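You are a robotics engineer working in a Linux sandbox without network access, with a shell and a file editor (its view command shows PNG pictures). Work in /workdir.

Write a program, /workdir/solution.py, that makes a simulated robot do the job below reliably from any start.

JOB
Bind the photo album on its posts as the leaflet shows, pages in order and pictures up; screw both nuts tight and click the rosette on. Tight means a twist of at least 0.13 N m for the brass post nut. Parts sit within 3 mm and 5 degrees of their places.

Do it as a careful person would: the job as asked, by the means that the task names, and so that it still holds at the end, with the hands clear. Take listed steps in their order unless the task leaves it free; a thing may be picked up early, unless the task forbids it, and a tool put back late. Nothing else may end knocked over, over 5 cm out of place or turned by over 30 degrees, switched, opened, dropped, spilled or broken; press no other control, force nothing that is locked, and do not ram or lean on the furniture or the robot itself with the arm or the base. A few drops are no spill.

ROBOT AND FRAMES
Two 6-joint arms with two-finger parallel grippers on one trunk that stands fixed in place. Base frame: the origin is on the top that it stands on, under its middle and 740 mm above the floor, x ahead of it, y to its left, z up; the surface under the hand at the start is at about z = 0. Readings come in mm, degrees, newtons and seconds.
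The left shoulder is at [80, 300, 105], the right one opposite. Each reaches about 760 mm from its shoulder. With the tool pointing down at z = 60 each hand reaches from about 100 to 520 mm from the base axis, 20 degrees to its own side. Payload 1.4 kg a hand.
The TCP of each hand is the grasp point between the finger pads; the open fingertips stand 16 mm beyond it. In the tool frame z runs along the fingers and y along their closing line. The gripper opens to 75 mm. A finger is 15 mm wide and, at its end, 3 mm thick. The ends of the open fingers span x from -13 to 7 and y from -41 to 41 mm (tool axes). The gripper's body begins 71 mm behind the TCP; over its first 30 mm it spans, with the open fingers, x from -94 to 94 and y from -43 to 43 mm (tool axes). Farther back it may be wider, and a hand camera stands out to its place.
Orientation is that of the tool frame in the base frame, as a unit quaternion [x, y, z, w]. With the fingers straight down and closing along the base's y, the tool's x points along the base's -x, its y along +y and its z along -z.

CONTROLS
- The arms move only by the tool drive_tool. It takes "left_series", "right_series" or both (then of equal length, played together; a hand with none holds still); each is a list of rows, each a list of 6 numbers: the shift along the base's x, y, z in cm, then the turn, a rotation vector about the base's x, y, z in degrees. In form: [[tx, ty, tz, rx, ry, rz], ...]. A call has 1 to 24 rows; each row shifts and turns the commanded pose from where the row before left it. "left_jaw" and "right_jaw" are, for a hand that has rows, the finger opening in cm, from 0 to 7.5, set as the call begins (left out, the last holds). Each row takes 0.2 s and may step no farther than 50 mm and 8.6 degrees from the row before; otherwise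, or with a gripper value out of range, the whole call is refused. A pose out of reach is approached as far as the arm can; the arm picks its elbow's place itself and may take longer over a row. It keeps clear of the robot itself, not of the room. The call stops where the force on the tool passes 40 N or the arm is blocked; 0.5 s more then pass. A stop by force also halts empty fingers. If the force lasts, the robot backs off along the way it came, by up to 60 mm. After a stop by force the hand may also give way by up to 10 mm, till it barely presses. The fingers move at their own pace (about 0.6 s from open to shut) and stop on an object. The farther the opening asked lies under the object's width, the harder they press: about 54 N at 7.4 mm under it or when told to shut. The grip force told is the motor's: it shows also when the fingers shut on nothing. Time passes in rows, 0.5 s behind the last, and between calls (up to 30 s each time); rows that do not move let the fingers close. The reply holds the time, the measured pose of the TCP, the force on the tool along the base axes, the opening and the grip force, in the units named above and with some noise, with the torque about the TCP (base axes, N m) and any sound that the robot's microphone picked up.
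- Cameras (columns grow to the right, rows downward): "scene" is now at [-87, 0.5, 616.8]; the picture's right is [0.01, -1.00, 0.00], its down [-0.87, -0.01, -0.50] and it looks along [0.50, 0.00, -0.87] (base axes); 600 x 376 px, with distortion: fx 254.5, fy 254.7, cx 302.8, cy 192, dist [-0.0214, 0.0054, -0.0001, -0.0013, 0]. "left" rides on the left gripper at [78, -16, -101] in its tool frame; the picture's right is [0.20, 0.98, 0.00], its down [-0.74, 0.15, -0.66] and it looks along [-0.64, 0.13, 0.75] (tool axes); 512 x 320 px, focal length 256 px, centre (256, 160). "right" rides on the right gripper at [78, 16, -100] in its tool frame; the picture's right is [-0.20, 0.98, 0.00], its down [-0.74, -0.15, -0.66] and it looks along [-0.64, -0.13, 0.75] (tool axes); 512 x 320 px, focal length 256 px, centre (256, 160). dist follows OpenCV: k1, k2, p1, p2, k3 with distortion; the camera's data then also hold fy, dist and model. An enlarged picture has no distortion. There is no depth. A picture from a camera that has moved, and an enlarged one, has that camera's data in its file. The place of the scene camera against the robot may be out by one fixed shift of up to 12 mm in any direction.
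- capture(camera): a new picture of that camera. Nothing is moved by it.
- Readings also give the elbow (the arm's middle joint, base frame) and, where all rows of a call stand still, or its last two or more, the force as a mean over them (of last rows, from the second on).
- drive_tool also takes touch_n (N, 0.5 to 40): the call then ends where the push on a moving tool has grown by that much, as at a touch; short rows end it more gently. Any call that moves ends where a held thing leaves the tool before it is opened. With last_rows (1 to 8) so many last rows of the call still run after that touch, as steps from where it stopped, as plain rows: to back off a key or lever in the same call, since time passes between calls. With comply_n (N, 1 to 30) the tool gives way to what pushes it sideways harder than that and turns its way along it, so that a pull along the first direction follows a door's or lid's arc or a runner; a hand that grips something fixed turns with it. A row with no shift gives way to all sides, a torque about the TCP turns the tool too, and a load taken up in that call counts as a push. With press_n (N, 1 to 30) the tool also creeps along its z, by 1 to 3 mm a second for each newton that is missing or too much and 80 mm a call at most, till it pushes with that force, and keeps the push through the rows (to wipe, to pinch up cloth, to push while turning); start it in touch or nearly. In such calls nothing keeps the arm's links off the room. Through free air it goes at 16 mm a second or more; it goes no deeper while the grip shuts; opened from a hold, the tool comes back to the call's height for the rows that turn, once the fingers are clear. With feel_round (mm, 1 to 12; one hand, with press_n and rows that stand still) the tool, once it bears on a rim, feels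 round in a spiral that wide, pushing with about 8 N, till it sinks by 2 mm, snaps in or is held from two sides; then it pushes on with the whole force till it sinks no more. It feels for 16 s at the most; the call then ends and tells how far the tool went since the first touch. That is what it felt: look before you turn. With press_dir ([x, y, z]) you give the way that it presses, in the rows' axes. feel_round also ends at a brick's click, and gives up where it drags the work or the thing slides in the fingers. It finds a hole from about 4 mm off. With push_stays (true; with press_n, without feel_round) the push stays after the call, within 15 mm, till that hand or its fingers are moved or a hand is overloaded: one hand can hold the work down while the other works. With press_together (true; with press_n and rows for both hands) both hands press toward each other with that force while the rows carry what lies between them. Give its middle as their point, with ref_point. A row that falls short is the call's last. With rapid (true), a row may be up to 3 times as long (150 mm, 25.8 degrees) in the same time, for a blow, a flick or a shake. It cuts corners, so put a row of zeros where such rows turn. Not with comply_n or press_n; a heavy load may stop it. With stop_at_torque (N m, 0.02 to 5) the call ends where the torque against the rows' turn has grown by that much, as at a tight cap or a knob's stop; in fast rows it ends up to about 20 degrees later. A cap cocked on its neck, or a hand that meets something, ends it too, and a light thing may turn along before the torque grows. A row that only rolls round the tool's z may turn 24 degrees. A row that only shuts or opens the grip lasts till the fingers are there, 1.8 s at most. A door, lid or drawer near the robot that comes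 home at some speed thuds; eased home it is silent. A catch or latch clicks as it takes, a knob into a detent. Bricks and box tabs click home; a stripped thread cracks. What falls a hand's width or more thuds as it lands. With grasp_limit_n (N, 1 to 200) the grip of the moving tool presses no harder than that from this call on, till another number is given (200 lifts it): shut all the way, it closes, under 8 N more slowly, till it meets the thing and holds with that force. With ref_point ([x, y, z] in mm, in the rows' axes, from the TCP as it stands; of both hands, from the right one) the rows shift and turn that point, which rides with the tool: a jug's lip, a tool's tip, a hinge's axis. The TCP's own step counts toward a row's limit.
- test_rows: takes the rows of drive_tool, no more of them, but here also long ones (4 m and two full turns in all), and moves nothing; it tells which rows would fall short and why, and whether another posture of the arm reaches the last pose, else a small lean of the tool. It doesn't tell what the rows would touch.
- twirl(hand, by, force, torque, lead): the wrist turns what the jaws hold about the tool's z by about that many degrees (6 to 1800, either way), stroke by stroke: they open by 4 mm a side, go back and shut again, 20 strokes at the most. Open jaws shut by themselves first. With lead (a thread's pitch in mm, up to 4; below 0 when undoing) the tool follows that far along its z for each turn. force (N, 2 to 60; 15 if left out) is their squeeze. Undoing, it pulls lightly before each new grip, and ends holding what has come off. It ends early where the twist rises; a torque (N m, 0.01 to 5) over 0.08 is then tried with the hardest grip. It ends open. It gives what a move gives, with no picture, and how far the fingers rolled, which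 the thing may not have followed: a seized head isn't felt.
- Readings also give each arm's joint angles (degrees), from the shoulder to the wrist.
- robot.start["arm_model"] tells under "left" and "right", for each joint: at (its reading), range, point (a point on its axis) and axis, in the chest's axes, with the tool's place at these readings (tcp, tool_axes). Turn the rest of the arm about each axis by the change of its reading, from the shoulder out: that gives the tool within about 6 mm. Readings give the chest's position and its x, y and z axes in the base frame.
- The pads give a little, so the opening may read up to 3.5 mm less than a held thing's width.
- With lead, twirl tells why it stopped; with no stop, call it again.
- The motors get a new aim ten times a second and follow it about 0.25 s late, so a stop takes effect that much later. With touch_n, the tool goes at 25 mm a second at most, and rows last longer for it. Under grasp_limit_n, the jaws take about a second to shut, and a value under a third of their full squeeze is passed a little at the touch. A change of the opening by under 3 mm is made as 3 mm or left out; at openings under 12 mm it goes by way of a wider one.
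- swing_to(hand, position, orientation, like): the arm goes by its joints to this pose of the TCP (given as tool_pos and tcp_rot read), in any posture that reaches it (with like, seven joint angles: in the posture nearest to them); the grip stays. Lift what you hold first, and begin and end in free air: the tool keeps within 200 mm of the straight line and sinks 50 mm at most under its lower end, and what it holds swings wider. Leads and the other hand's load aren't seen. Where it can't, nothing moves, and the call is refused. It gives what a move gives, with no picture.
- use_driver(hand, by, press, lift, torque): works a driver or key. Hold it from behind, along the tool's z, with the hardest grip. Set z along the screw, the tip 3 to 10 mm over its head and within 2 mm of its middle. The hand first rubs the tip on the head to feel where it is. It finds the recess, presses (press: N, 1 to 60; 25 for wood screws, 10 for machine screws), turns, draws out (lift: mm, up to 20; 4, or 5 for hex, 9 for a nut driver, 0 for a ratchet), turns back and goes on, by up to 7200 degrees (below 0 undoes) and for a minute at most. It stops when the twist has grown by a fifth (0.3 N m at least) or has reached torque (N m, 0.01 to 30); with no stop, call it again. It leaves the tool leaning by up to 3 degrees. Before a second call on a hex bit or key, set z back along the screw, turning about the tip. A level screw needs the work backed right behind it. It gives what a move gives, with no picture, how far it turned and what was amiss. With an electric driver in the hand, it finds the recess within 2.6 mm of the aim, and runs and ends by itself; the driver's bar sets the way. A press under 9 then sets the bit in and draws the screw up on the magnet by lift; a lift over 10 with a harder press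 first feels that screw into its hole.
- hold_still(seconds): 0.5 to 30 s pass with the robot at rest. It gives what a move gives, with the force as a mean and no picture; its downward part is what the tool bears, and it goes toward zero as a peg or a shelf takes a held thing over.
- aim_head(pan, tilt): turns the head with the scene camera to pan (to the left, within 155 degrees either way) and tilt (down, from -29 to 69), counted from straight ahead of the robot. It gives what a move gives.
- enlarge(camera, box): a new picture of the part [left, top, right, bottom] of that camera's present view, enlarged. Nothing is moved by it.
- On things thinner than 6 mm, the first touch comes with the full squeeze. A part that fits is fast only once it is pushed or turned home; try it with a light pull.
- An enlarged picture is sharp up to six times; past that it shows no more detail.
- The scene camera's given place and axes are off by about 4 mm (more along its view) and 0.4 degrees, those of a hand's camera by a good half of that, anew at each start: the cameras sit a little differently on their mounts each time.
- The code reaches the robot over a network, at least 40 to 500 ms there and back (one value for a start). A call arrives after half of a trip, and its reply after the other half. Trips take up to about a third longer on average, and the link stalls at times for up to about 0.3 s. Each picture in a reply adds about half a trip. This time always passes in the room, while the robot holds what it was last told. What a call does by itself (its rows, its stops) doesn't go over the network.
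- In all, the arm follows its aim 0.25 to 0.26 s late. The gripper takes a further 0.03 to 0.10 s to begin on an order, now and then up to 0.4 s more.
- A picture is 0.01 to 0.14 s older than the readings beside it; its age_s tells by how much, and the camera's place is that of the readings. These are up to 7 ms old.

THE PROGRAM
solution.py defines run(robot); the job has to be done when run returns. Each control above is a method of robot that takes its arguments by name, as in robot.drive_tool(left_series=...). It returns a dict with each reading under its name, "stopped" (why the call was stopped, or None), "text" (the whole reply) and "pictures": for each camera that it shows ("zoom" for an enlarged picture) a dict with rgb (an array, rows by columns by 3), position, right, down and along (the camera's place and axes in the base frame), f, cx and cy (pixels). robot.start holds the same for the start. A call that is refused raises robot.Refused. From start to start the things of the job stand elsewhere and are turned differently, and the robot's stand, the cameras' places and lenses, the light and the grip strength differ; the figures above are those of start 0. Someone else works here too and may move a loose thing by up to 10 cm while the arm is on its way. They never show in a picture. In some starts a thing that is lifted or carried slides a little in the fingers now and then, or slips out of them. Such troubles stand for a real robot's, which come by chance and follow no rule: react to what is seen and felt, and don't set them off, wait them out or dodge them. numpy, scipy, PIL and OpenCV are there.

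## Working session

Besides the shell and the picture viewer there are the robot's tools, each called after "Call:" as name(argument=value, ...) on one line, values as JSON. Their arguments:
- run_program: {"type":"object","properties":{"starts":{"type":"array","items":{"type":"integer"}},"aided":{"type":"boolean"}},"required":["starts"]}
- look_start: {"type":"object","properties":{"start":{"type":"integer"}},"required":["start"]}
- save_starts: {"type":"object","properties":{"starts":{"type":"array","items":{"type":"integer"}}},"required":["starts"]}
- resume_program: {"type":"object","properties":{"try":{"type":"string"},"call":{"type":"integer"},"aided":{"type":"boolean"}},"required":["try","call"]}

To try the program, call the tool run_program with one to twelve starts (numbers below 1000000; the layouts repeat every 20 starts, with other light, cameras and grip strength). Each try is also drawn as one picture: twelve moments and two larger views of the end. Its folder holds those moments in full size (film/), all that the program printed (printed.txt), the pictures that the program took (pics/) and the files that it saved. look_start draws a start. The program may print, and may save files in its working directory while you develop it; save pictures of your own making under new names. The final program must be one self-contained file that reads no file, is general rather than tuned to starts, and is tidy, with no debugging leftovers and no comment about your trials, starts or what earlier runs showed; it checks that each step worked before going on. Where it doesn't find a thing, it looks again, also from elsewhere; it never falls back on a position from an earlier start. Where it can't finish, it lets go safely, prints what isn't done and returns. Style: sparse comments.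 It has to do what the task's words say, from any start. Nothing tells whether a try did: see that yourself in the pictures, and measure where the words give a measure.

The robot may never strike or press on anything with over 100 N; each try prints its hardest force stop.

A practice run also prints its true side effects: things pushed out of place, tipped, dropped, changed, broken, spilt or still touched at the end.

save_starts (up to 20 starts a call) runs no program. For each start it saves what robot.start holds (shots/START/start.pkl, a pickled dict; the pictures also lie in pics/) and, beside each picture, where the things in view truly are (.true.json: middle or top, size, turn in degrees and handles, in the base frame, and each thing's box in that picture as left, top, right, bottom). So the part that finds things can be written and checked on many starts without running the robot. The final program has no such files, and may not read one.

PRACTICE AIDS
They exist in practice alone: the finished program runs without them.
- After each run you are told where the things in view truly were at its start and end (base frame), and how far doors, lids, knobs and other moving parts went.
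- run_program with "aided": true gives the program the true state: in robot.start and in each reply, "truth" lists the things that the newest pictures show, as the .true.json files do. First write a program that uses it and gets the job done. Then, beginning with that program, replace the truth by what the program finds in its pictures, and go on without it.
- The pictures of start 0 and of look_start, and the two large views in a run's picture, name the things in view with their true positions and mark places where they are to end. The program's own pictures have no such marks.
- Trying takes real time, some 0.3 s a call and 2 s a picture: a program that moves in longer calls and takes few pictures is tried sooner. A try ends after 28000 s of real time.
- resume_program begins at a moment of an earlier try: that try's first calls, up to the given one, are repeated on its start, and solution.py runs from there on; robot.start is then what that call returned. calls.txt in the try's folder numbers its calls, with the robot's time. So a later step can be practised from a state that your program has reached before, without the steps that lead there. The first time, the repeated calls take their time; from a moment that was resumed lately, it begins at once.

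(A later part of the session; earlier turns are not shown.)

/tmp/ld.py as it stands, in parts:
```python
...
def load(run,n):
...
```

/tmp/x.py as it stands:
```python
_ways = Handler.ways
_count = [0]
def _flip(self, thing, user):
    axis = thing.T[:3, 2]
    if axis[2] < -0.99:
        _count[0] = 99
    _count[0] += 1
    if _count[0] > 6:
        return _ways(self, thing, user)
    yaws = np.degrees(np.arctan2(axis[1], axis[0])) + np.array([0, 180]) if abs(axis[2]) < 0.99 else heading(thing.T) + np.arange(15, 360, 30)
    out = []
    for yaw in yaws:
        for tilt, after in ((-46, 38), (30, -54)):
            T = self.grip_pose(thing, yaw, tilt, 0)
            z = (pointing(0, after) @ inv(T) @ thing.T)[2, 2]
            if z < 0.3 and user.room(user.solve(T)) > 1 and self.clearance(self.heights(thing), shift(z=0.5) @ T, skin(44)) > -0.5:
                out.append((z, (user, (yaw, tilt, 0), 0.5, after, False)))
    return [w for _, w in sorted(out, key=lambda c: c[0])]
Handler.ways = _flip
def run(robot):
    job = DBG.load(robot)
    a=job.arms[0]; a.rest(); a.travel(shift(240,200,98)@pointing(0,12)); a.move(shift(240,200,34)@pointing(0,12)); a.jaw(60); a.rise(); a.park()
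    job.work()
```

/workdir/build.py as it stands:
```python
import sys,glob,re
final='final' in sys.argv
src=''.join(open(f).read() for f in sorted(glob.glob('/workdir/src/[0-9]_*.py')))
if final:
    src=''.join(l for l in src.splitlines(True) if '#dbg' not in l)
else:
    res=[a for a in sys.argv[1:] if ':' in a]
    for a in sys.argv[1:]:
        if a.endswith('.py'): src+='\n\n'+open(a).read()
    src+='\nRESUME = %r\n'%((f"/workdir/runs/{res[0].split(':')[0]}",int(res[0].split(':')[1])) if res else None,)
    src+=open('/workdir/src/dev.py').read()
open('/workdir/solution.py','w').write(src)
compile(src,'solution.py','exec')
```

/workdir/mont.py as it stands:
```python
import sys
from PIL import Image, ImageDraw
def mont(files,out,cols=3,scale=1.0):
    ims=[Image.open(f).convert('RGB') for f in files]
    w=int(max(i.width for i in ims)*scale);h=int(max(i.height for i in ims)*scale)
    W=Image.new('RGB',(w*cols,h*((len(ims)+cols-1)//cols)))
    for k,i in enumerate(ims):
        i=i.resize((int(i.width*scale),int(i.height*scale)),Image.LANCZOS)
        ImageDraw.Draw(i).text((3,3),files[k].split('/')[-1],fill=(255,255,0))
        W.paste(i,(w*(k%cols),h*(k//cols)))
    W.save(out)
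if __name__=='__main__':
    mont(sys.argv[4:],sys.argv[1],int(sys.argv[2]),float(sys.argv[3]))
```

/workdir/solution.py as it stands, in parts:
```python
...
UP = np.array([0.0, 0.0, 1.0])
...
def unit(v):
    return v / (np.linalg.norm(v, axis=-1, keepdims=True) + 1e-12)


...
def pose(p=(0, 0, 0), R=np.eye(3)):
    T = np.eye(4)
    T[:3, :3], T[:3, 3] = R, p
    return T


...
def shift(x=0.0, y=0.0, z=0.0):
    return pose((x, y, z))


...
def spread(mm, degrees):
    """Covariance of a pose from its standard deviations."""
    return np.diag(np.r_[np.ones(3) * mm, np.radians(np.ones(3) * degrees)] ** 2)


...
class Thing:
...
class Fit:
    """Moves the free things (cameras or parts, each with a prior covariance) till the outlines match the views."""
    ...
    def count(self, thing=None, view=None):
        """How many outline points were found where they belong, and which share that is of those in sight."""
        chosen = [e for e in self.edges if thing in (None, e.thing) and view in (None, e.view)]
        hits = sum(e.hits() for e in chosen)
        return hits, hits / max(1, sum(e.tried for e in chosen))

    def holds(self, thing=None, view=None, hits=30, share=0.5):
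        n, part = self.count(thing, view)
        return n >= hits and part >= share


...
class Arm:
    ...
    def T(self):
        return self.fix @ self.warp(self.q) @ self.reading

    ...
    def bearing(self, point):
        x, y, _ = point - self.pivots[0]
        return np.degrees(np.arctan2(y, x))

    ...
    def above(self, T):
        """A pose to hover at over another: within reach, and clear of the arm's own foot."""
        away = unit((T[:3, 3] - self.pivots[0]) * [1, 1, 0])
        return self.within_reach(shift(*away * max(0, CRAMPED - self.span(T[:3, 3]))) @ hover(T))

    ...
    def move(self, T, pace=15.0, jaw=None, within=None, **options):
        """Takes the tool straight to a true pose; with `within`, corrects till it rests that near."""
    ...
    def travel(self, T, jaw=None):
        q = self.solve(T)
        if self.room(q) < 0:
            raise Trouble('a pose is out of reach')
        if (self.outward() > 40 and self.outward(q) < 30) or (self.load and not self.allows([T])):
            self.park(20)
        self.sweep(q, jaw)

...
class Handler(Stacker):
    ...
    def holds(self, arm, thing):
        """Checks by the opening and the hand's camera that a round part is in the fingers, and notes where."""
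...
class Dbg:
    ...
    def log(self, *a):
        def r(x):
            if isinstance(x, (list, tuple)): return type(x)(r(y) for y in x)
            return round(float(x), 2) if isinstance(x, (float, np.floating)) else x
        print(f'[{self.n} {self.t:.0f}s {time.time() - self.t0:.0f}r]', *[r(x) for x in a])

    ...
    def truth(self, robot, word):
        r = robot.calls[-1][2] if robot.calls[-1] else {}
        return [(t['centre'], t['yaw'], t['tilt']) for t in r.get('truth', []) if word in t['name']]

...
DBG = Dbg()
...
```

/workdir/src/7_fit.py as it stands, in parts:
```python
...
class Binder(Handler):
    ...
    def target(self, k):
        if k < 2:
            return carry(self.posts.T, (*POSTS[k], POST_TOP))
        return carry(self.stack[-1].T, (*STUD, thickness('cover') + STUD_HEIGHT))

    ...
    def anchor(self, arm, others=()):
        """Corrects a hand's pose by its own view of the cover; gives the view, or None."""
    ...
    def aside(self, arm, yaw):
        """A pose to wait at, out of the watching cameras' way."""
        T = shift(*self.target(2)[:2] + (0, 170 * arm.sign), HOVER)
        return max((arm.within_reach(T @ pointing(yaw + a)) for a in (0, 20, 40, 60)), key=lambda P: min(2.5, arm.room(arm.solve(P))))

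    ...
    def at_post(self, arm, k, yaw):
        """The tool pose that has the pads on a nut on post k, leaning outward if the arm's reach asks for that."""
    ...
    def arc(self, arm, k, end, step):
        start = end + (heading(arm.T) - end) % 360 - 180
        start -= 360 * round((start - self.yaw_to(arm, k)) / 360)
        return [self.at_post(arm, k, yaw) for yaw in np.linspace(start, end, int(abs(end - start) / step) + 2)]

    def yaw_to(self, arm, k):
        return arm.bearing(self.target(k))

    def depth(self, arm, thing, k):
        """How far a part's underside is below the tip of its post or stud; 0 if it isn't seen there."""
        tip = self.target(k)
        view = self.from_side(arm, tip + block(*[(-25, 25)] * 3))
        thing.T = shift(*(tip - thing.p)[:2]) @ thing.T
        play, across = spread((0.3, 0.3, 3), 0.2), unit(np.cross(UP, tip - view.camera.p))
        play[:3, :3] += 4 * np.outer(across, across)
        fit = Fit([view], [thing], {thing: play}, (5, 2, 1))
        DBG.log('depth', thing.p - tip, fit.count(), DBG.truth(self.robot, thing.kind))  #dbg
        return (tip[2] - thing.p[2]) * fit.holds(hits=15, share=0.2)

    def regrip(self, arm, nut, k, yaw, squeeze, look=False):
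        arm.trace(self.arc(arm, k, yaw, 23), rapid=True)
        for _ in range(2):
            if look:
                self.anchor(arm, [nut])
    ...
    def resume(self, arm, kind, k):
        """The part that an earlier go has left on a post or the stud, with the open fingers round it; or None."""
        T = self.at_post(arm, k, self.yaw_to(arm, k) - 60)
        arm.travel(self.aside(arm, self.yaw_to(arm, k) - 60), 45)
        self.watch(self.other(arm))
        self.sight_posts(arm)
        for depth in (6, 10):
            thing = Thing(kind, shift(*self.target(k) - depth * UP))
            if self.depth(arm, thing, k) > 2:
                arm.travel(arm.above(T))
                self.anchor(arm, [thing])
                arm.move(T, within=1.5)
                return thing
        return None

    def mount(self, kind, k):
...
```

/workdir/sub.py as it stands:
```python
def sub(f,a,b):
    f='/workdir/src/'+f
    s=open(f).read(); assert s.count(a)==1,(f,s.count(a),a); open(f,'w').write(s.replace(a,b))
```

Call:
resume_program(try="045_start78", call=1253, aided=true)

```text
start 78: the program ran to its end; ended at 1739 s after 132 calls; force stops 0; side effects: none; picture: runs/050_start78/film.png
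truly, at the start (base frame, mm): blue album page middle [341.0, 382.0, 23.0], turned -90.0 degrees; brown spacer strip middle [255.0, -8.0, 21.0], turned -90.0 degrees; yellow album page middle [515.0, -8.0, 23.0], turned -90.0 degrees; brown spacer strip middle [305.0, -8.0, 21.0], turned -90.0 degrees; pink album page middle [515.0, 382.0, 23.0], turned -90.0 degrees; brown spacer strip middle [355.0, -8.0, 21.0], turned -90.0 degrees; green album page middle [254.0, 382.0, 23.0], turned -90.0 degrees; brown spacer strip middle [455.0, 187.0, 21.0], turned -90.0 degrees; orange album page middle [428.0, -8.0, 23.0], turned -90.0 degrees; brown spacer strip middle [505.0, 187.0, 21.0], turned -90.0 degrees; teal front cover middle [428.0, 382.0, 24.0], turned -90.0 degrees; brass post nut middle [150.0, 266.0, 7.0], turned -58.0 degrees; brass post nut middle [156.0, -12.0, 7.0], turned 51.0 degrees; letter w block middle [418.0, -257.0, 21.0], turned -91.0 degrees; letter t block middle [344.0, -257.0, 21.0], turned -87.0 degrees; letter n block middle [492.0, -257.0, 21.0], turned -95.0 degrees
truly, at the end (base frame, mm): blue album page middle [350.0, 188.0, 17.0], turned -90.0 degrees; yellow album page middle [350.0, 188.0, 24.0], turned -90.0 degrees; pink album page middle [350.0, 188.0, 31.0], turned -90.0 degrees; green album page middle [350.0, 188.0, 38.0], turned -90.0 degrees; orange album page middle [351.0, 188.0, 45.0], turned -90.0 degrees; brown spacer strip middle [371.0, 188.0, 47.0], turned -90.0 degrees; teal front cover middle [351.0, 189.0, 54.0], turned -90.0 degrees; brass post nut middle [370.0, 238.0, 61.0], turned -22.0 degrees; brass post nut middle [370.0, 138.0, 61.0], turned 68.0 degrees; red rosette stud middle [343.0, 189.0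, 60.0], turned -162.0 degrees; iron chase middle [350.0, -417.0, 17.0], turned -90.0 degrees; letter o block middle [270.0, -257.0, 21.0], turned -96.0 degrees; green project board middle [380.0, -417.0, 9.0], turned -90.0 degrees; letter t block middle [344.0, -257.0, 21.0], turned -87.0 degrees; red ribbon spool middle [254.0, 539.0, 32.0], turned 0.0 degrees; letter w block middle [418.0, -257.0, 21.0], turned -91.0 degrees
192.13  73.91] 179.42 [ 2.1 -2.5 16.8]
[1378 1724s 215r] depth [ 0.23 -0.07 -7.14] (53, 0.69) [([343.0, 189.0, 60.0], -162.0, 1)]
The album is bound.
 real 221s
```

```bash
cd /workdir; grep -n "SAVED\| plan \|^Trouble\|holds\|set down\|gripped" runs/050_start78/log.txt | cut -c1-200 | head -40
```

```text
1:[1260 1551s 12r] SAVED 1260
7:[1264 1551s 16r] plan rosette [238.89 200.18  15.  ] [-0. -0.  1.] left (-84.57, -46, 0) 0.5 38 7 (array([217.24, 177.34,  35.5 ]), 240.0)
14:[1270 1566s 24r] gripped rosette 27.0 [-0.8 -0.7  0.8]
15:[1273 1569s 27r] holds 27.0 [ 2.16 -0.54 15.29] [-0.7   0.45 -1.59  2.66  1.33  0.13] (32, 0.68)
18:[1279 1579s 40r] set down [ 0.66  0.85 -1.54  0.23 -0.28  0.  ] [-1.2  1.5  2.6]
29:Trouble with the rosette: the rosette cannot be gripped where it lies.
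40:    raise Trouble(f'the {thing.kind} cannot be gripped where it lies')
41:<run_path>.Trouble: the rosette cannot be gripped where it lies
43:[1291 1599s 58r] SAVED 1291
49:Trouble with the rosette: the rosette cannot be gripped where it lies.
60:    raise Trouble(f'the {thing.kind} cannot be gripped where it lies')
61:<run_path>.Trouble: the rosette cannot be gripped where it lies
63:[1296 1607s 63r] SAVED 1296
69:Trouble with the rosette: the rosette cannot be gripped where it lies.
80:    raise Trouble(f'the {thing.kind} cannot be gripped where it lies')
81:<run_path>.Trouble: the rosette cannot be gripped where it lies
83:[1301 1616s 69r] SAVED 1301
89:Trouble with the rosette: the rosette cannot be gripped where it lies.
100:    raise Trouble(f'the {thing.kind} cannot be gripped where it lies')
101:<run_path>.Trouble: the rosette cannot be gripped where it lies
103:[1306 1624s 74r] SAVED 1306
109:Trouble with the rosette: the rosette cannot be gripped where it lies.
120:    raise Trouble(f'the {thing.kind} cannot be gripped where it lies')
121:<run_path>.Trouble: the rosette cannot be gripped where it lies
123:[1311 1633s 79r] SAVED 1311
124:[1313 1633s 81r] plan rosette [223.64 185.46  23.59] [-0.5  -0.87  0.  ] right (60.0, -48, 0) 0 34 7 (array([224.52,  81.44,  28.09]), 300.0)
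131:[1319 1646s 90r] gripped rosette 26.6 [-0.6  0.3  1.9]
132:[1322 1649s 95r] holds 26.6 [-0.63 -0.46 11.77] [ 0.24 -0.47 -0.97 -0.97 -0.43  0.17] (46, 0.92)
135:[1328 1660s 107r] set down [-0.63  2.62  1.46  0.71  0.38  0.32] [ 0.1 -2.8  4.6]
141:[1336 1672s 130r] plan rosette [221.25  88.89  15.  ] [-0. -0.  1.] left (-144.57, 0, 0) 0 None 7 True
153:[1344 1690s 141r] gripped rosette 27.0 [ 0.5 -1.3  3. ]
154:[1347 1693s 146r] holds 27.0 [-3.89  0.17 13.41] [-1.23 -1.01 -0.17  0.27  0.46  0.66] (38, 0.93)
155:[1347 1693s 146r] SAVED 1347
```

```bash
cd /workdir; python3 - <<'EOF'
s=open('/tmp/x.py').read()
s=s.replace("    for yaw in yaws:\n","    for yaw, user in product(yaws, self.arms):\n").replace("((-46, 38), (30, -54))","((-46, 38), (-40, 38), (30, -54))")
open('/tmp/x.py','w').write(s)
EOF
python3 build.py 045_start78:1253 /tmp/x.py
```

```text
(no output)
```

Call:
resume_program(try="045_start78", call=1253, aided=true)

```text
start 78: the program ran to its end; ended at 1745 s after 140 calls; force stops 0; side effects: none; picture: runs/051_start78/film.png
truly, at the start (base frame, mm): blue album page middle [341.0, 382.0, 23.0], turned -90.0 degrees; brown spacer strip middle [255.0, -8.0, 21.0], turned -90.0 degrees; yellow album page middle [515.0, -8.0, 23.0], turned -90.0 degrees; brown spacer strip middle [305.0, -8.0, 21.0], turned -90.0 degrees; pink album page middle [515.0, 382.0, 23.0], turned -90.0 degrees; brown spacer strip middle [355.0, -8.0, 21.0], turned -90.0 degrees; green album page middle [254.0, 382.0, 23.0], turned -90.0 degrees; brown spacer strip middle [455.0, 187.0, 21.0], turned -90.0 degrees; orange album page middle [428.0, -8.0, 23.0], turned -90.0 degrees; brown spacer strip middle [505.0, 187.0, 21.0],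 turned -90.0 degrees; teal front cover middle [428.0, 382.0, 24.0], turned -90.0 degrees; brass post nut middle [150.0, 266.0, 7.0], turned -58.0 degrees; brass post nut middle [156.0, -12.0, 7.0], turned 51.0 degrees; letter w block middle [418.0, -257.0, 21.0], turned -91.0 degrees; letter t block middle [344.0, -257.0, 21.0], turned -87.0 degrees; letter n block middle [492.0, -257.0, 21.0], turned -95.0 degrees
truly, at the end (base frame, mm): blue album page middle [350.0, 188.0, 17.0], turned -90.0 degrees; yellow album page middle [350.0, 188.0, 24.0], turned -90.0 degrees; pink album page middle [350.0, 188.0, 31.0], turned -90.0 degrees; green album page middle [350.0, 188.0, 38.0], turned -90.0 degrees; orange album page middle [351.0, 188.0, 45.0], turned -90.0 degrees; brown spacer strip middle [370.0, 188.0, 47.0], turned -90.0 degrees; teal front cover middle [351.0, 189.0, 54.0], turned -90.0 degrees; brass post nut middle [370.0, 238.0, 61.0], turned -22.0 degrees; brass post nut middle [370.0, 138.0, 61.0], turned 68.0 degrees; red rosette stud middle [343.0, 189.0, 60.0], turned -163.0 degrees; iron chase middle [350.0, -417.0, 17.0], turned -90.0 degrees; letter o block middle [270.0, -257.0, 21.0], turned -96.0 degrees; green project board middle [380.0, -417.0, 9.0], turned -90.0 degrees; letter t block middle [344.0, -257.0, 21.0], turned -87.0 degrees; red ribbon spool middle [254.0, 539.0, 32.0], turned 0.0 degrees; letter w block middle [418.0, -257.0, 21.0], turned -91.0 degrees
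191.2   72.38] 179.41 [ 0.9 -2.6 14.1]
[1386 1731s 226r] depth [ 0.02 -0.01 -7.67] (50, 0.64) [([343.0, 189.0, 60.0], -163.0, 1)]
The album is bound.
 real 231s
```

```bash
cd /workdir; grep -n " plan \|^Trouble\|set down" runs/051_start78/log.txt | cut -c1-200 | head -40
```

```text
7:[1264 1551s 16r] plan rosette [238.94 200.25  15.  ] [-0. -0.  1.] left (-84.57, -46, 0) 0.5 38 7 (array([217.24, 177.34,  35.5 ]), 240.0)
18:[1279 1578s 37r] set down [ 0.51  0.29 -1.65  0.37 -0.55  0.35] [ 0.3 -1.   1.5]
29:Trouble with the rosette: the rosette cannot be gripped where it lies.
49:Trouble with the rosette: the rosette cannot be gripped where it lies.
64:[1297 1607s 60r] plan rosette [223.71 185.59  21.41] [-0.5  -0.87  0.  ] left (-120.0, -40, 0) 0.5 38 7 True
65:[1298 1607s 61r] plan rosette [223.71 185.59  21.41] [-0.5  -0.87  0.  ] left (-120.0, -40, 0) 0.5 38 0 True
71:Trouble with the rosette: the rosette cannot be gripped where it lies.
86:[1304 1616s 66r] plan rosette [223.6  185.01  22.79] [-0.5  -0.87  0.  ] left (-120.0, -40, 0) 0.5 38 7 True
87:[1305 1616s 67r] plan rosette [223.6  185.01  22.79] [-0.5  -0.87  0.  ] left (-120.0, -40, 0) 0.5 38 0 True
93:Trouble with the rosette: the rosette cannot be gripped where it lies.
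108:[1311 1625s 73r] plan rosette [223.6  184.96  23.94] [-0.5  -0.87  0.  ] left (-120.0, -40, 0) 0.5 38 7 True
109:[1312 1625s 74r] plan rosette [223.6  184.96  23.94] [-0.5  -0.87  0.  ] left (-120.0, -40, 0) 0.5 38 0 True
115:Trouble with the rosette: the rosette cannot be gripped where it lies.
130:[1319 1635s 81r] plan rosette [223.64 184.35  25.04] [-0.45 -0.89  0.  ] right (62.99, -48, 0) 0 34 7 (array([224.52,  81.44,  28.09]), 300.0)
141:[1336 1665s 110r] set down [-1.61  3.49  1.37  1.13  0.72  0.13] [-1.7 -3.9  3.5]
147:[1344 1676s 137r] plan rosette [220.55  89.32  15.  ] [-0. -0.  1.] left (-144.57, 0, 0) 0 None 7 True
```

```bash
cd /workdir; grep -n -B7 "^Trouble" runs/042_start72/log.txt | cut -c1-230 | tail -18; echo; grep -n -B8 "^Trouble" runs/042_start71/log.txt | cut -c1-230 | tail -12
```

```text
701-[893 1059s 1464r] posts [350.78  79.12   9.  ] -0.56 [(0, 0.0), (0, 0.0)] top [ 0.34  0.63 40.49 -0.23 -0.42 -0.29] [(288, 0.97), (198, 0.65)]
702-[895 1062s 1466r]    anchor [-0.16 -0.84  0.36  0.2   0.14 -0.2 ] (124, 0.53)
703-[896 1062s 1466r]    track [ 0.88 -0.14  0.27 -0.04  0.01  0.  ] (19, 0.45) (9, 0.17) in hand [-1.52  0.75 12.6 ] miss [ 4.58 -1.33 20.82] lean 2.34 [ 1.2 -1.5  1.1]
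704-[898 1064s 1468r]    anchor [ 0.2  -0.27  0.78  0.19  0.07 -0.08] (123, 0.52)
705-[899 1064s 1468r]    track [ 1.02 -0.87 -0.38 -0.03  0.    0.01] (19, 0.45) (8, 0.15) in hand [-2.17  1.08 13.25] miss [ 4.59 -1.84 20.67] lean 2.26 [-0.1  0.1  0.8]
706-[901 1065s 1470r]    anchor [ 0.24 -0.28  0.24  0.09  0.08 -0.03] (125, 0.53)
707-[902 1065s 1470r]    track [ 1.02 -0.87 -0.35 -0.03  0.    0.01] (19, 0.45) (6, 0.11) in hand [-2.18  1.09 13.22] miss [ 4.6  -1.83 20.7 ] lean 2.29 [0.4 0.5 0.8]
708:Trouble with the rosette: the rosette is not seen in the fingers.
--
728-[912 1080s 1484r] posts [351.12  79.74   9.  ] -0.85 [(0, 0.0), (0, 0.0)] top [ 0.09  0.01 40.37 -0.23 -0.42 -0.01] [(290, 0.97), (192, 0.64)]
729-[914 1082s 1486r]    anchor [-0.13 -0.56  0.9   0.24  0.07 -0.27] (126, 0.52)
730-[915 1082s 1486r]    track [ 1.01 -1.21 -0.65 -0.03  0.01  0.01] (19, 0.46) (8, 0.15) in hand [-2.51  1.17 13.52] miss [ 1.63 -1.26 21.09] lean 2.22 [-3.3  3.3 -1.5]
731-[917 1084s 1488r]    anchor [ 0.3  -0.55  0.35  0.13  0.08 -0.09] (127, 0.53)
732-[918 1084s 1488r]    track [ 1.   -1.45 -0.85 -0.03 -0.    0.01] (18, 0.42) (12, 0.21) in hand [-2.74  1.23 13.71] miss [ 1.68 -1.49 20.46] lean 2.24 [-2.2  1.4  0.1]
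733-[920 1085s 1489r]    anchor [ 0.31 -0.25  0.24  0.1   0.09 -0.04] (133, 0.55)
734-[921 1085s 1490r]    track [ 1.76 -2.39 -1.67 -0.   -0.02 -0.01] (16, 0.35) (13, 0.2) in hand [-3.44  2.22 14.53] miss [ 2.52 -2.46 19.74] lean 2.24 [-2.5  2.2 -1.4]
735:Trouble with the rosette: the rosette is not seen in the fingers.

591-[740 912s 1342r] wind 0.28  1.02 [-0.43 -0.94  0.64] 19.1 [-3.9  3.3 -0.2] 0.26
592-[743 915s 1348r]    anchor [-0.16 -0.2  -0.5   0.25 -0.15  0.09] (220, 0.49)
593-[744 917s 1350r] regrip [-0.48  0.26 -0.86  0.08 -0.5  -2.04] 19.4 [ 4.4 -3.1  1. ]
594-[745 919s 1358r] wind 0.28 stopped in row 4 (left hand): the torque grew by the amount  20.85 [-1.13 -1.76 -1.02] 19.4 [ 1.9 -0.8  0.2] -0.01
595-[748 921s 1361r]    anchor [-0.83 -0.5  -0.3   0.08 -0.09 -0.11] (208, 0.48)
596-[751 925s 1365r] regrip [ 0.35 -0.22  1.24  0.03 -0.14  0.22] 19.4 [-3.5  2.2 -0.1]
597-[752 927s 1372r] wind 0.28 stopped in row 4 (left hand): the torque grew by the amount  24.0 [-0.02 -1.38  1.39] 19.1 [ 5.3 -2.6  4. ] -0.11
598-[755 930s 1376r] depth [-0.86  0.35 -8.15] (17, 0.13) [([187.0, -126.0, 10.0], 91.0, 90), ([370.0, 38.0, 61.0], -51.0, 0)]
599:Trouble with the first nut: a nut is tight but not down on the cover.
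```

```bash
cd /workdir; cat /tmp/ov.sh; sed -n 1,140p src/2_vision.py | sed -n '135,140p'; sed -n '/^class Edges/,/^def stencil/p' src/2_vision.py; sed -n 735,790p runs/042_start72/log.txt | grep "track\|plan\|depth" | cut -c1-200
```

```text
#!/bin/bash
# ov.sh RUN n1 n2 ... : overlays of the fits at these calls into /tmp/keep
cd /workdir; run=$1; shift; last=${@: -1}
from=$(ls runs/$run | grep -oP 'state\K[0-9]+' | sort -n | awk -v n=$1 '$1<n{m=$1} END{print m}')
timeout 500 python3 replay.py $run $last $OLD from=$run:$from >/tmp/ov.log 2>&1
mkdir -p /tmp/keep; for n in "$@"; do cp /tmp/ov/$(printf %04d $n).png /tmp/keep/${run}_$n.png; done
        uv, depth = self.project(np.stack([*np.meshgrid(xs, ys, indexing='ij'), np.full((len(xs), len(ys)), z)], -1))
        return self.sample(self.rgb, uv), self.sample(self.clear, uv) * (depth > 15)

    def outline(self, points, step):
        """Points along the outline of a convex piece, their outward normals in the picture, and their segments."""
        uv, depth = self.project(points)
class Edges:
    """Where the outlines of one thing are found in one view."""

    def __init__(self, view, thing, reach):
        self.view, self.thing = view, thing
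        rows, self.tried, self.holes = [np.zeros((0, 8))], 0, []
        self.pales = (0.42, 1.1) if thing.kind in RADIUS else (1.0,) if thing.kind == 'posts' else (view.sheen(thing),)
        for role, local in thing.shapes:
            points = carry(thing.T, local)
            found = view.outline(points, 4.0)
            if found is None or (role in ('hole', 'inlay') and (view.camera.p - thing.p) @ thing.T[:3, 2] < 0):
                continue
            X, normal, a, b = found
            low = np.maximum(local[a, 2], local[b, 2]) < local[:, 2].min() + 0.01
            low &= np.ptp(local[:, 2]) > 0
            keep = view.sees(X) & ~(low & (role == 'tip')) if len(X) else np.zeros(0, bool)
            if keep.sum() < 4:
                continue
            X, normal, low = X[keep], normal[keep] * (1 if role in ('body', 'tip') else -1), low[keep]
            uv, depth = view.project(X)
            span = min(reach, 3.0) if role == 'hole' else reach
            offset, good = self.search(uv, normal, np.clip(span * view.f / np.median(depth), 2, 40), role)
            weight = np.where(low, 0.3, 1.0) * dict(tip=2.0, hole=1.5).get(role, 1.0)
            rows.append(np.c_[carry(inv(thing.T), X), uv + normal * offset[:, None], normal, weight][good])
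            self.tried += len(X)
            if role == 'hole':
                self.holes.append(good.mean())
        rows = np.vstack(rows)
        self.local, self.uv, self.normal, self.weight = rows[:, :3], rows[:, 3:5], rows[:, 5:7], rows[:, 7]

    def search(self, uv, normal, span, role):
        view = self.view
        s = np.arange(-np.ceil(span) - 3, np.ceil(span) + 3.1, 0.5)
        tangent = normal[:, ::-1] * [1, -1]
        grid = (uv[:, None, None] + normal[:, None, None] * s[:, None, None]
                + tangent[:, None, None] * np.array([-1.0, 0, 1])[:, None])
        rgb, clear = view.sample(view.rgb, grid).mean(2), view.sample(view.clear, grid).min(2) > 0.99
        like = np.mean([likeness(view.colours(rgb), self.thing.kind, pale) for pale in self.pales], 0)
        if role == 'hole':
            light = np.log(rgb.sum(2) + 18)
            like = like * np.exp(-0.5 * ((light - np.median(light[:, :4])) / 0.14) ** 2)
        inner, outer = (rgb[:, 1:-11] + rgb[:, 3:-9]) / 2, (rgb[:, 9:-3] + rgb[:, 11:-1]) / 2
        step = (like[:, 1:-11] + like[:, 3:-9] - like[:, 9:-3] - like[:, 11:-1]) / 2 * (clear[:, 1:-11] & clear[:, 11:-1])
        change, s = rgb[:, 5:-7] - rgb[:, 7:-5], s[6:-6]
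        slope = np.maximum((change * unit(inner - outer)).sum(2), 0)
        best = (np.maximum(step, 0) ** 2 * np.sqrt(slope) * np.exp(-0.5 * (s / span) ** 2)).argmax(1)
        each = np.arange(len(uv))
        slope = np.maximum((change * unit(inner - outer)[each, best][:, None]).sum(2), 0) ** 2
        offset = s[best]
        for _ in range(2):
            w = slope * np.exp(-0.5 * (s - offset[:, None]) ** 2 / 1.2 ** 2) + 1e-12
            offset = (w * s).sum(1) / w.sum(1)
        return offset, (step[each, best] > 0.35) & (np.abs(offset - s[best]) < 2)

    def misfit(self):
        """Distances in pixels, their slopes against a shift of the points, the points, and pixels per mm."""
        view = self.view
        X = carry(self.thing.T, self.local)
        uv, depth = view.project(X)
        flat = (uv + 0.5 - view.centre) / view.f
        slope = np.c_[self.normal, -(self.normal * flat).sum(1)] @ view.camera.T[:3, :3].T * (view.f / depth)[:, None]
        return ((uv - self.uv) * self.normal).sum(1), slope, X, view.f / depth

    def hits(self):
        r, _, _, scale = self.misfit()
        return int((np.abs(r) < np.maximum(1.0, 0.6 * scale)).sum())


class Fit:
    """Moves the free things (cameras or parts, each with a prior covariance) till the outlines match the views."""

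    def __init__(self, views, things, free, reaches=(4, 2, 1, 1)):
        self.slot = {thing: slice(6 * i, 6 * i + 6) for i, thing in enumerate(free)}
        first = {thing: thing.T.copy() for thing in free}
        for reach in reaches:
            self.edges = [Edges(view, thing, reach) for view in views for thing in things]
            for _ in range(4):
                H, g = np.zeros((6 * len(free),) * 2), np.zeros(6 * len(free))
                for thing, k in self.slot.items():
                    H[k, k] = np.linalg.inv(free[thing])
                    g[k] = H[k, k] @ between(first[thing], thing.T)
                for edges in self.edges:
                    if len(edges.uv) < 4:
                        continue
                    r, slope, X, scale = edges.misfit()
                    J = np.zeros((len(r), len(g)))
                    for thing, sign in ((edges.thing, 1), (edges.view.camera, -1)):
                        if thing in self.slot:
                            J[:, self.slot[thing]] = sign * np.c_[slope, np.cross(X - thing.p, slope)]
                    soft = np.maximum(0.5, 0.25 * reach * scale)
                    w = edges.weight / (1 + (r / soft) ** 2) / (1 + soft ** 2) * 0.8
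                    H += J.T @ (J * w[:, None])
                    g += J.T @ (w * r)
                d = -np.linalg.solve(H, g) if free else g
                for thing, k in self.slot.items():
                    thing.T = nudge(thing.T, d[k])
        self.cov = np.linalg.inv(H) if free else H
        DBG.fit(self, views, things)  #dbg

    def covariance(self, thing):
        return self.cov[self.slot[thing], self.slot[thing]]

    def count(self, thing=None, view=None):
        """How many outline points were found where they belong, and which share that is of those in sight."""
        chosen = [e for e in self.edges if thing in (None, e.thing) and view in (None, e.view)]
        hits = sum(e.hits() for e in chosen)
        return hits, hits / max(1, sum(e.tried for e in chosen))

    def holds(self, thing=None, view=None, hits=30, share=0.5):
        n, part = self.count(thing, view)
        return n >= hits and part >= share


def stencil(kind, yaw, mm):
    miss = self.track_round(arm, thing, k)
  File "solution.py", line 1684, in track_round
[936 1107s 1517r] plan rosette [197.06 182.57  15.  ] [ 0. -0.  1.] left 314.43 0 0 None 0 True
[945 1123s 1532r] plan rosette [132.31 118.15   6.  ] [-0.  0.  1.] left -66.57 0 0 None 0 True
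```

```bash
cd /workdir; python3 - <<'EOF'
import pickle,cv2,numpy as np
out=[]
for run,ns in (('042_start72',range(894,897)),('042_start71',range(753,756))):
    c=pickle.load(open(f'/workdir/runs/{run}/rec.pkl','rb'))
    for n in ns:
        for k,p in (c[n][2].get('pictures') or {}).items():
            f=f'/tmp/p_{run}_{n}.png'; cv2.imwrite(f,cv2.imdecode(p['rgb'],1)[...,::-1]); out.append(f)
import os
os.system(f'python3 /workdir/mont.py /tmp/m.png 3 1.0 '+' '.join(out))
EOF
```

```text
(no output)
```

View /tmp/m.png

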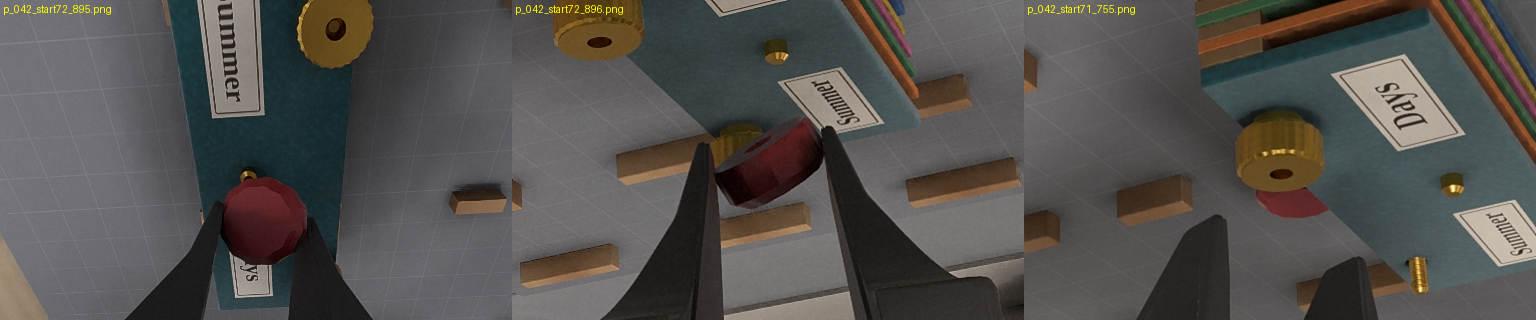

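```bash
cd /workdir; sed -n 520,640p runs/042_start71/log.txt | grep "depth\|posts" | cut -c1-200; grep -h "depth" runs/04[12]_*/log.txt | grep -oP '\(\d+, [0-9.]+\)' | tr -d '(),' | awk '{printf "%d\n", $2*10}' | sort -n | uniq -c
```

```text
[647 731s 941r] posts [346.28  81.24   9.  ] 0.01 [(28, 0.97), (35, 1.0)] top [-0.23  0.42 41.27 -0.23 -0.76  0.17] [(365, 0.94), (247, 0.66)]
[678 778s 1044r] depth [ 2.41 -1.05 -7.09] (53, 0.56) [([187.0, -126.0, 10.0], 91.0, 90), ([371.0, 38.0, 64.0], 157.0, 0)]
[695 816s 1120r] depth [-0.26  0.12 -4.87] (16, 0.15) [([187.0, -126.0, 10.0], 91.0, 90), ([371.0, 37.0, 63.0], -50.0, 0)]
[712 853s 1203r] depth [ 0.28 -0.13 -6.12] (17, 0.16) [([187.0, -126.0, 10.0], 91.0, 90), ([371.0, 37.0, 62.0], 102.0, 0)]
[755 930s 1376r] depth [-0.86  0.35 -8.15] (17, 0.13) [([187.0, -126.0, 10.0], 91.0, 90), ([370.0, 38.0, 61.0], -51.0, 0)]
[767 953s 1387r] posts [346.12  81.21   9.  ] -0.57 [(16, 0.55), (16, 0.44)] top [ 0.4   0.63 41.97 -0.19 -0.35 -0.03] [(306, 0.78), (218, 0.57)]
[768 953s 1388r] depth [ 0.22 -0.09 -4.84] (22, 0.17) [([187.0, -126.0, 10.0], 91.0, 90), ([370.0, 38.0, 61.0], -51.0, 0)]
[769 953s 1388r] depth [  0.24  -0.09 -10.29] (89, 0.71) [([187.0, -126.0, 10.0], 91.0, 90), ([370.0, 38.0, 61.0], -51.0, 0)]
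[794 986s 1432r] depth [  1.07  -0.46 -10.77] (89, 0.71) [([187.0, -126.0, 10.0], 91.0, 90), ([370.0, 37.0, 61.0], -55.0, 0)]
      4 1
     10 5
     92 6
     66 7
```

```bash
cd /workdir; cat > /tmp/e3.py <<'EOF'
from sub import sub
sub('7_fit.py', '''        thing.T = shift(*(tip - thing.p)[:2]) @ thing.T
        play, across = spread((0.3, 0.3, 3), 0.2), unit(np.cross(UP, tip - view.camera.p))
        play[:3, :3] += 4 * np.outer(across, across)
        fit = Fit([view], [thing], {thing: play}, (5, 2, 1))
        DBG.log('depth', thing.p - tip, fit.count(), DBG.truth(self.robot, thing.kind))  #dbg
        return (tip[2] - thing.p[2]) * fit.holds(hits=15, share=0.2)
''', '''        play, across = spread((0.3, 0.3, 3), 0.2), unit(np.cross(UP, tip - view.camera.p))
        play[:3, :3] += 4 * np.outer(across, across)
        found = []
        for down in (3, 5.5, 8, 10.5):
            thing.T = pose(tip - down * UP, thing.T[:3, :3])
            found.append((Fit([view], [thing], {thing: play}, (5, 2, 1)).count(), thing.T))
        (hits, share), thing.T = max(found, key=lambda f: f[0])
        DBG.log('depth', thing.p - tip, (hits, share), [f[0][0] for f in found], DBG.truth(self.robot, thing.kind))  #dbg
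        return (tip[2] - thing.p[2]) * (hits >= 20 and share >= 0.27)
''')
sub('7_fit.py', '''        for depth in (6, 10):
            thing = Thing(kind, shift(*self.target(k) - depth * UP))
            if self.depth(arm, thing, k) > 2:
                arm.travel(arm.above(T))
                self.anchor(arm, [thing])
                arm.move(T, within=1.5)
                return thing
        return None
''', '''        thing = Thing(kind, np.eye(4))
        if self.depth(arm, thing, k) < 2:
            return None
        arm.travel(arm.above(T))
        self.anchor(arm, [thing])
        arm.move(T, within=1.5)
        return thing
''')
sub('7_fit.py', '''    def yaw_to(self, arm, k):
        return arm.bearing(self.target(k))

''', '')
import re
s=open('/workdir/src/7_fit.py').read()
s=s.replace('self.yaw_to(arm, k)','arm.bearing(self.target(k))')
s=s.replace('''        T = self.at_post(arm, k, arm.bearing(self.target(k)) - 60)
        arm.travel(self.aside(arm, arm.bearing(self.target(k)) - 60), 45)
''','''        yaw = arm.bearing(self.target(k)) - 60
        arm.travel(self.aside(arm, yaw), 45)
''').replace('''        arm.travel(arm.above(T))
        self.anchor(arm, [thing])
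''','''        T = self.at_post(arm, k, yaw)
        arm.travel(arm.above(T))
        self.anchor(arm, [thing])
''')
open('/workdir/src/7_fit.py','w').write(s)
EOF
PYTHONPATH=/workdir python3 /tmp/e3.py; python3 build.py; python3 -m pyflakes solution.py 2>/dev/null | head; grep -n "yaw_to" src/*.py
```

```text
(no output)
```

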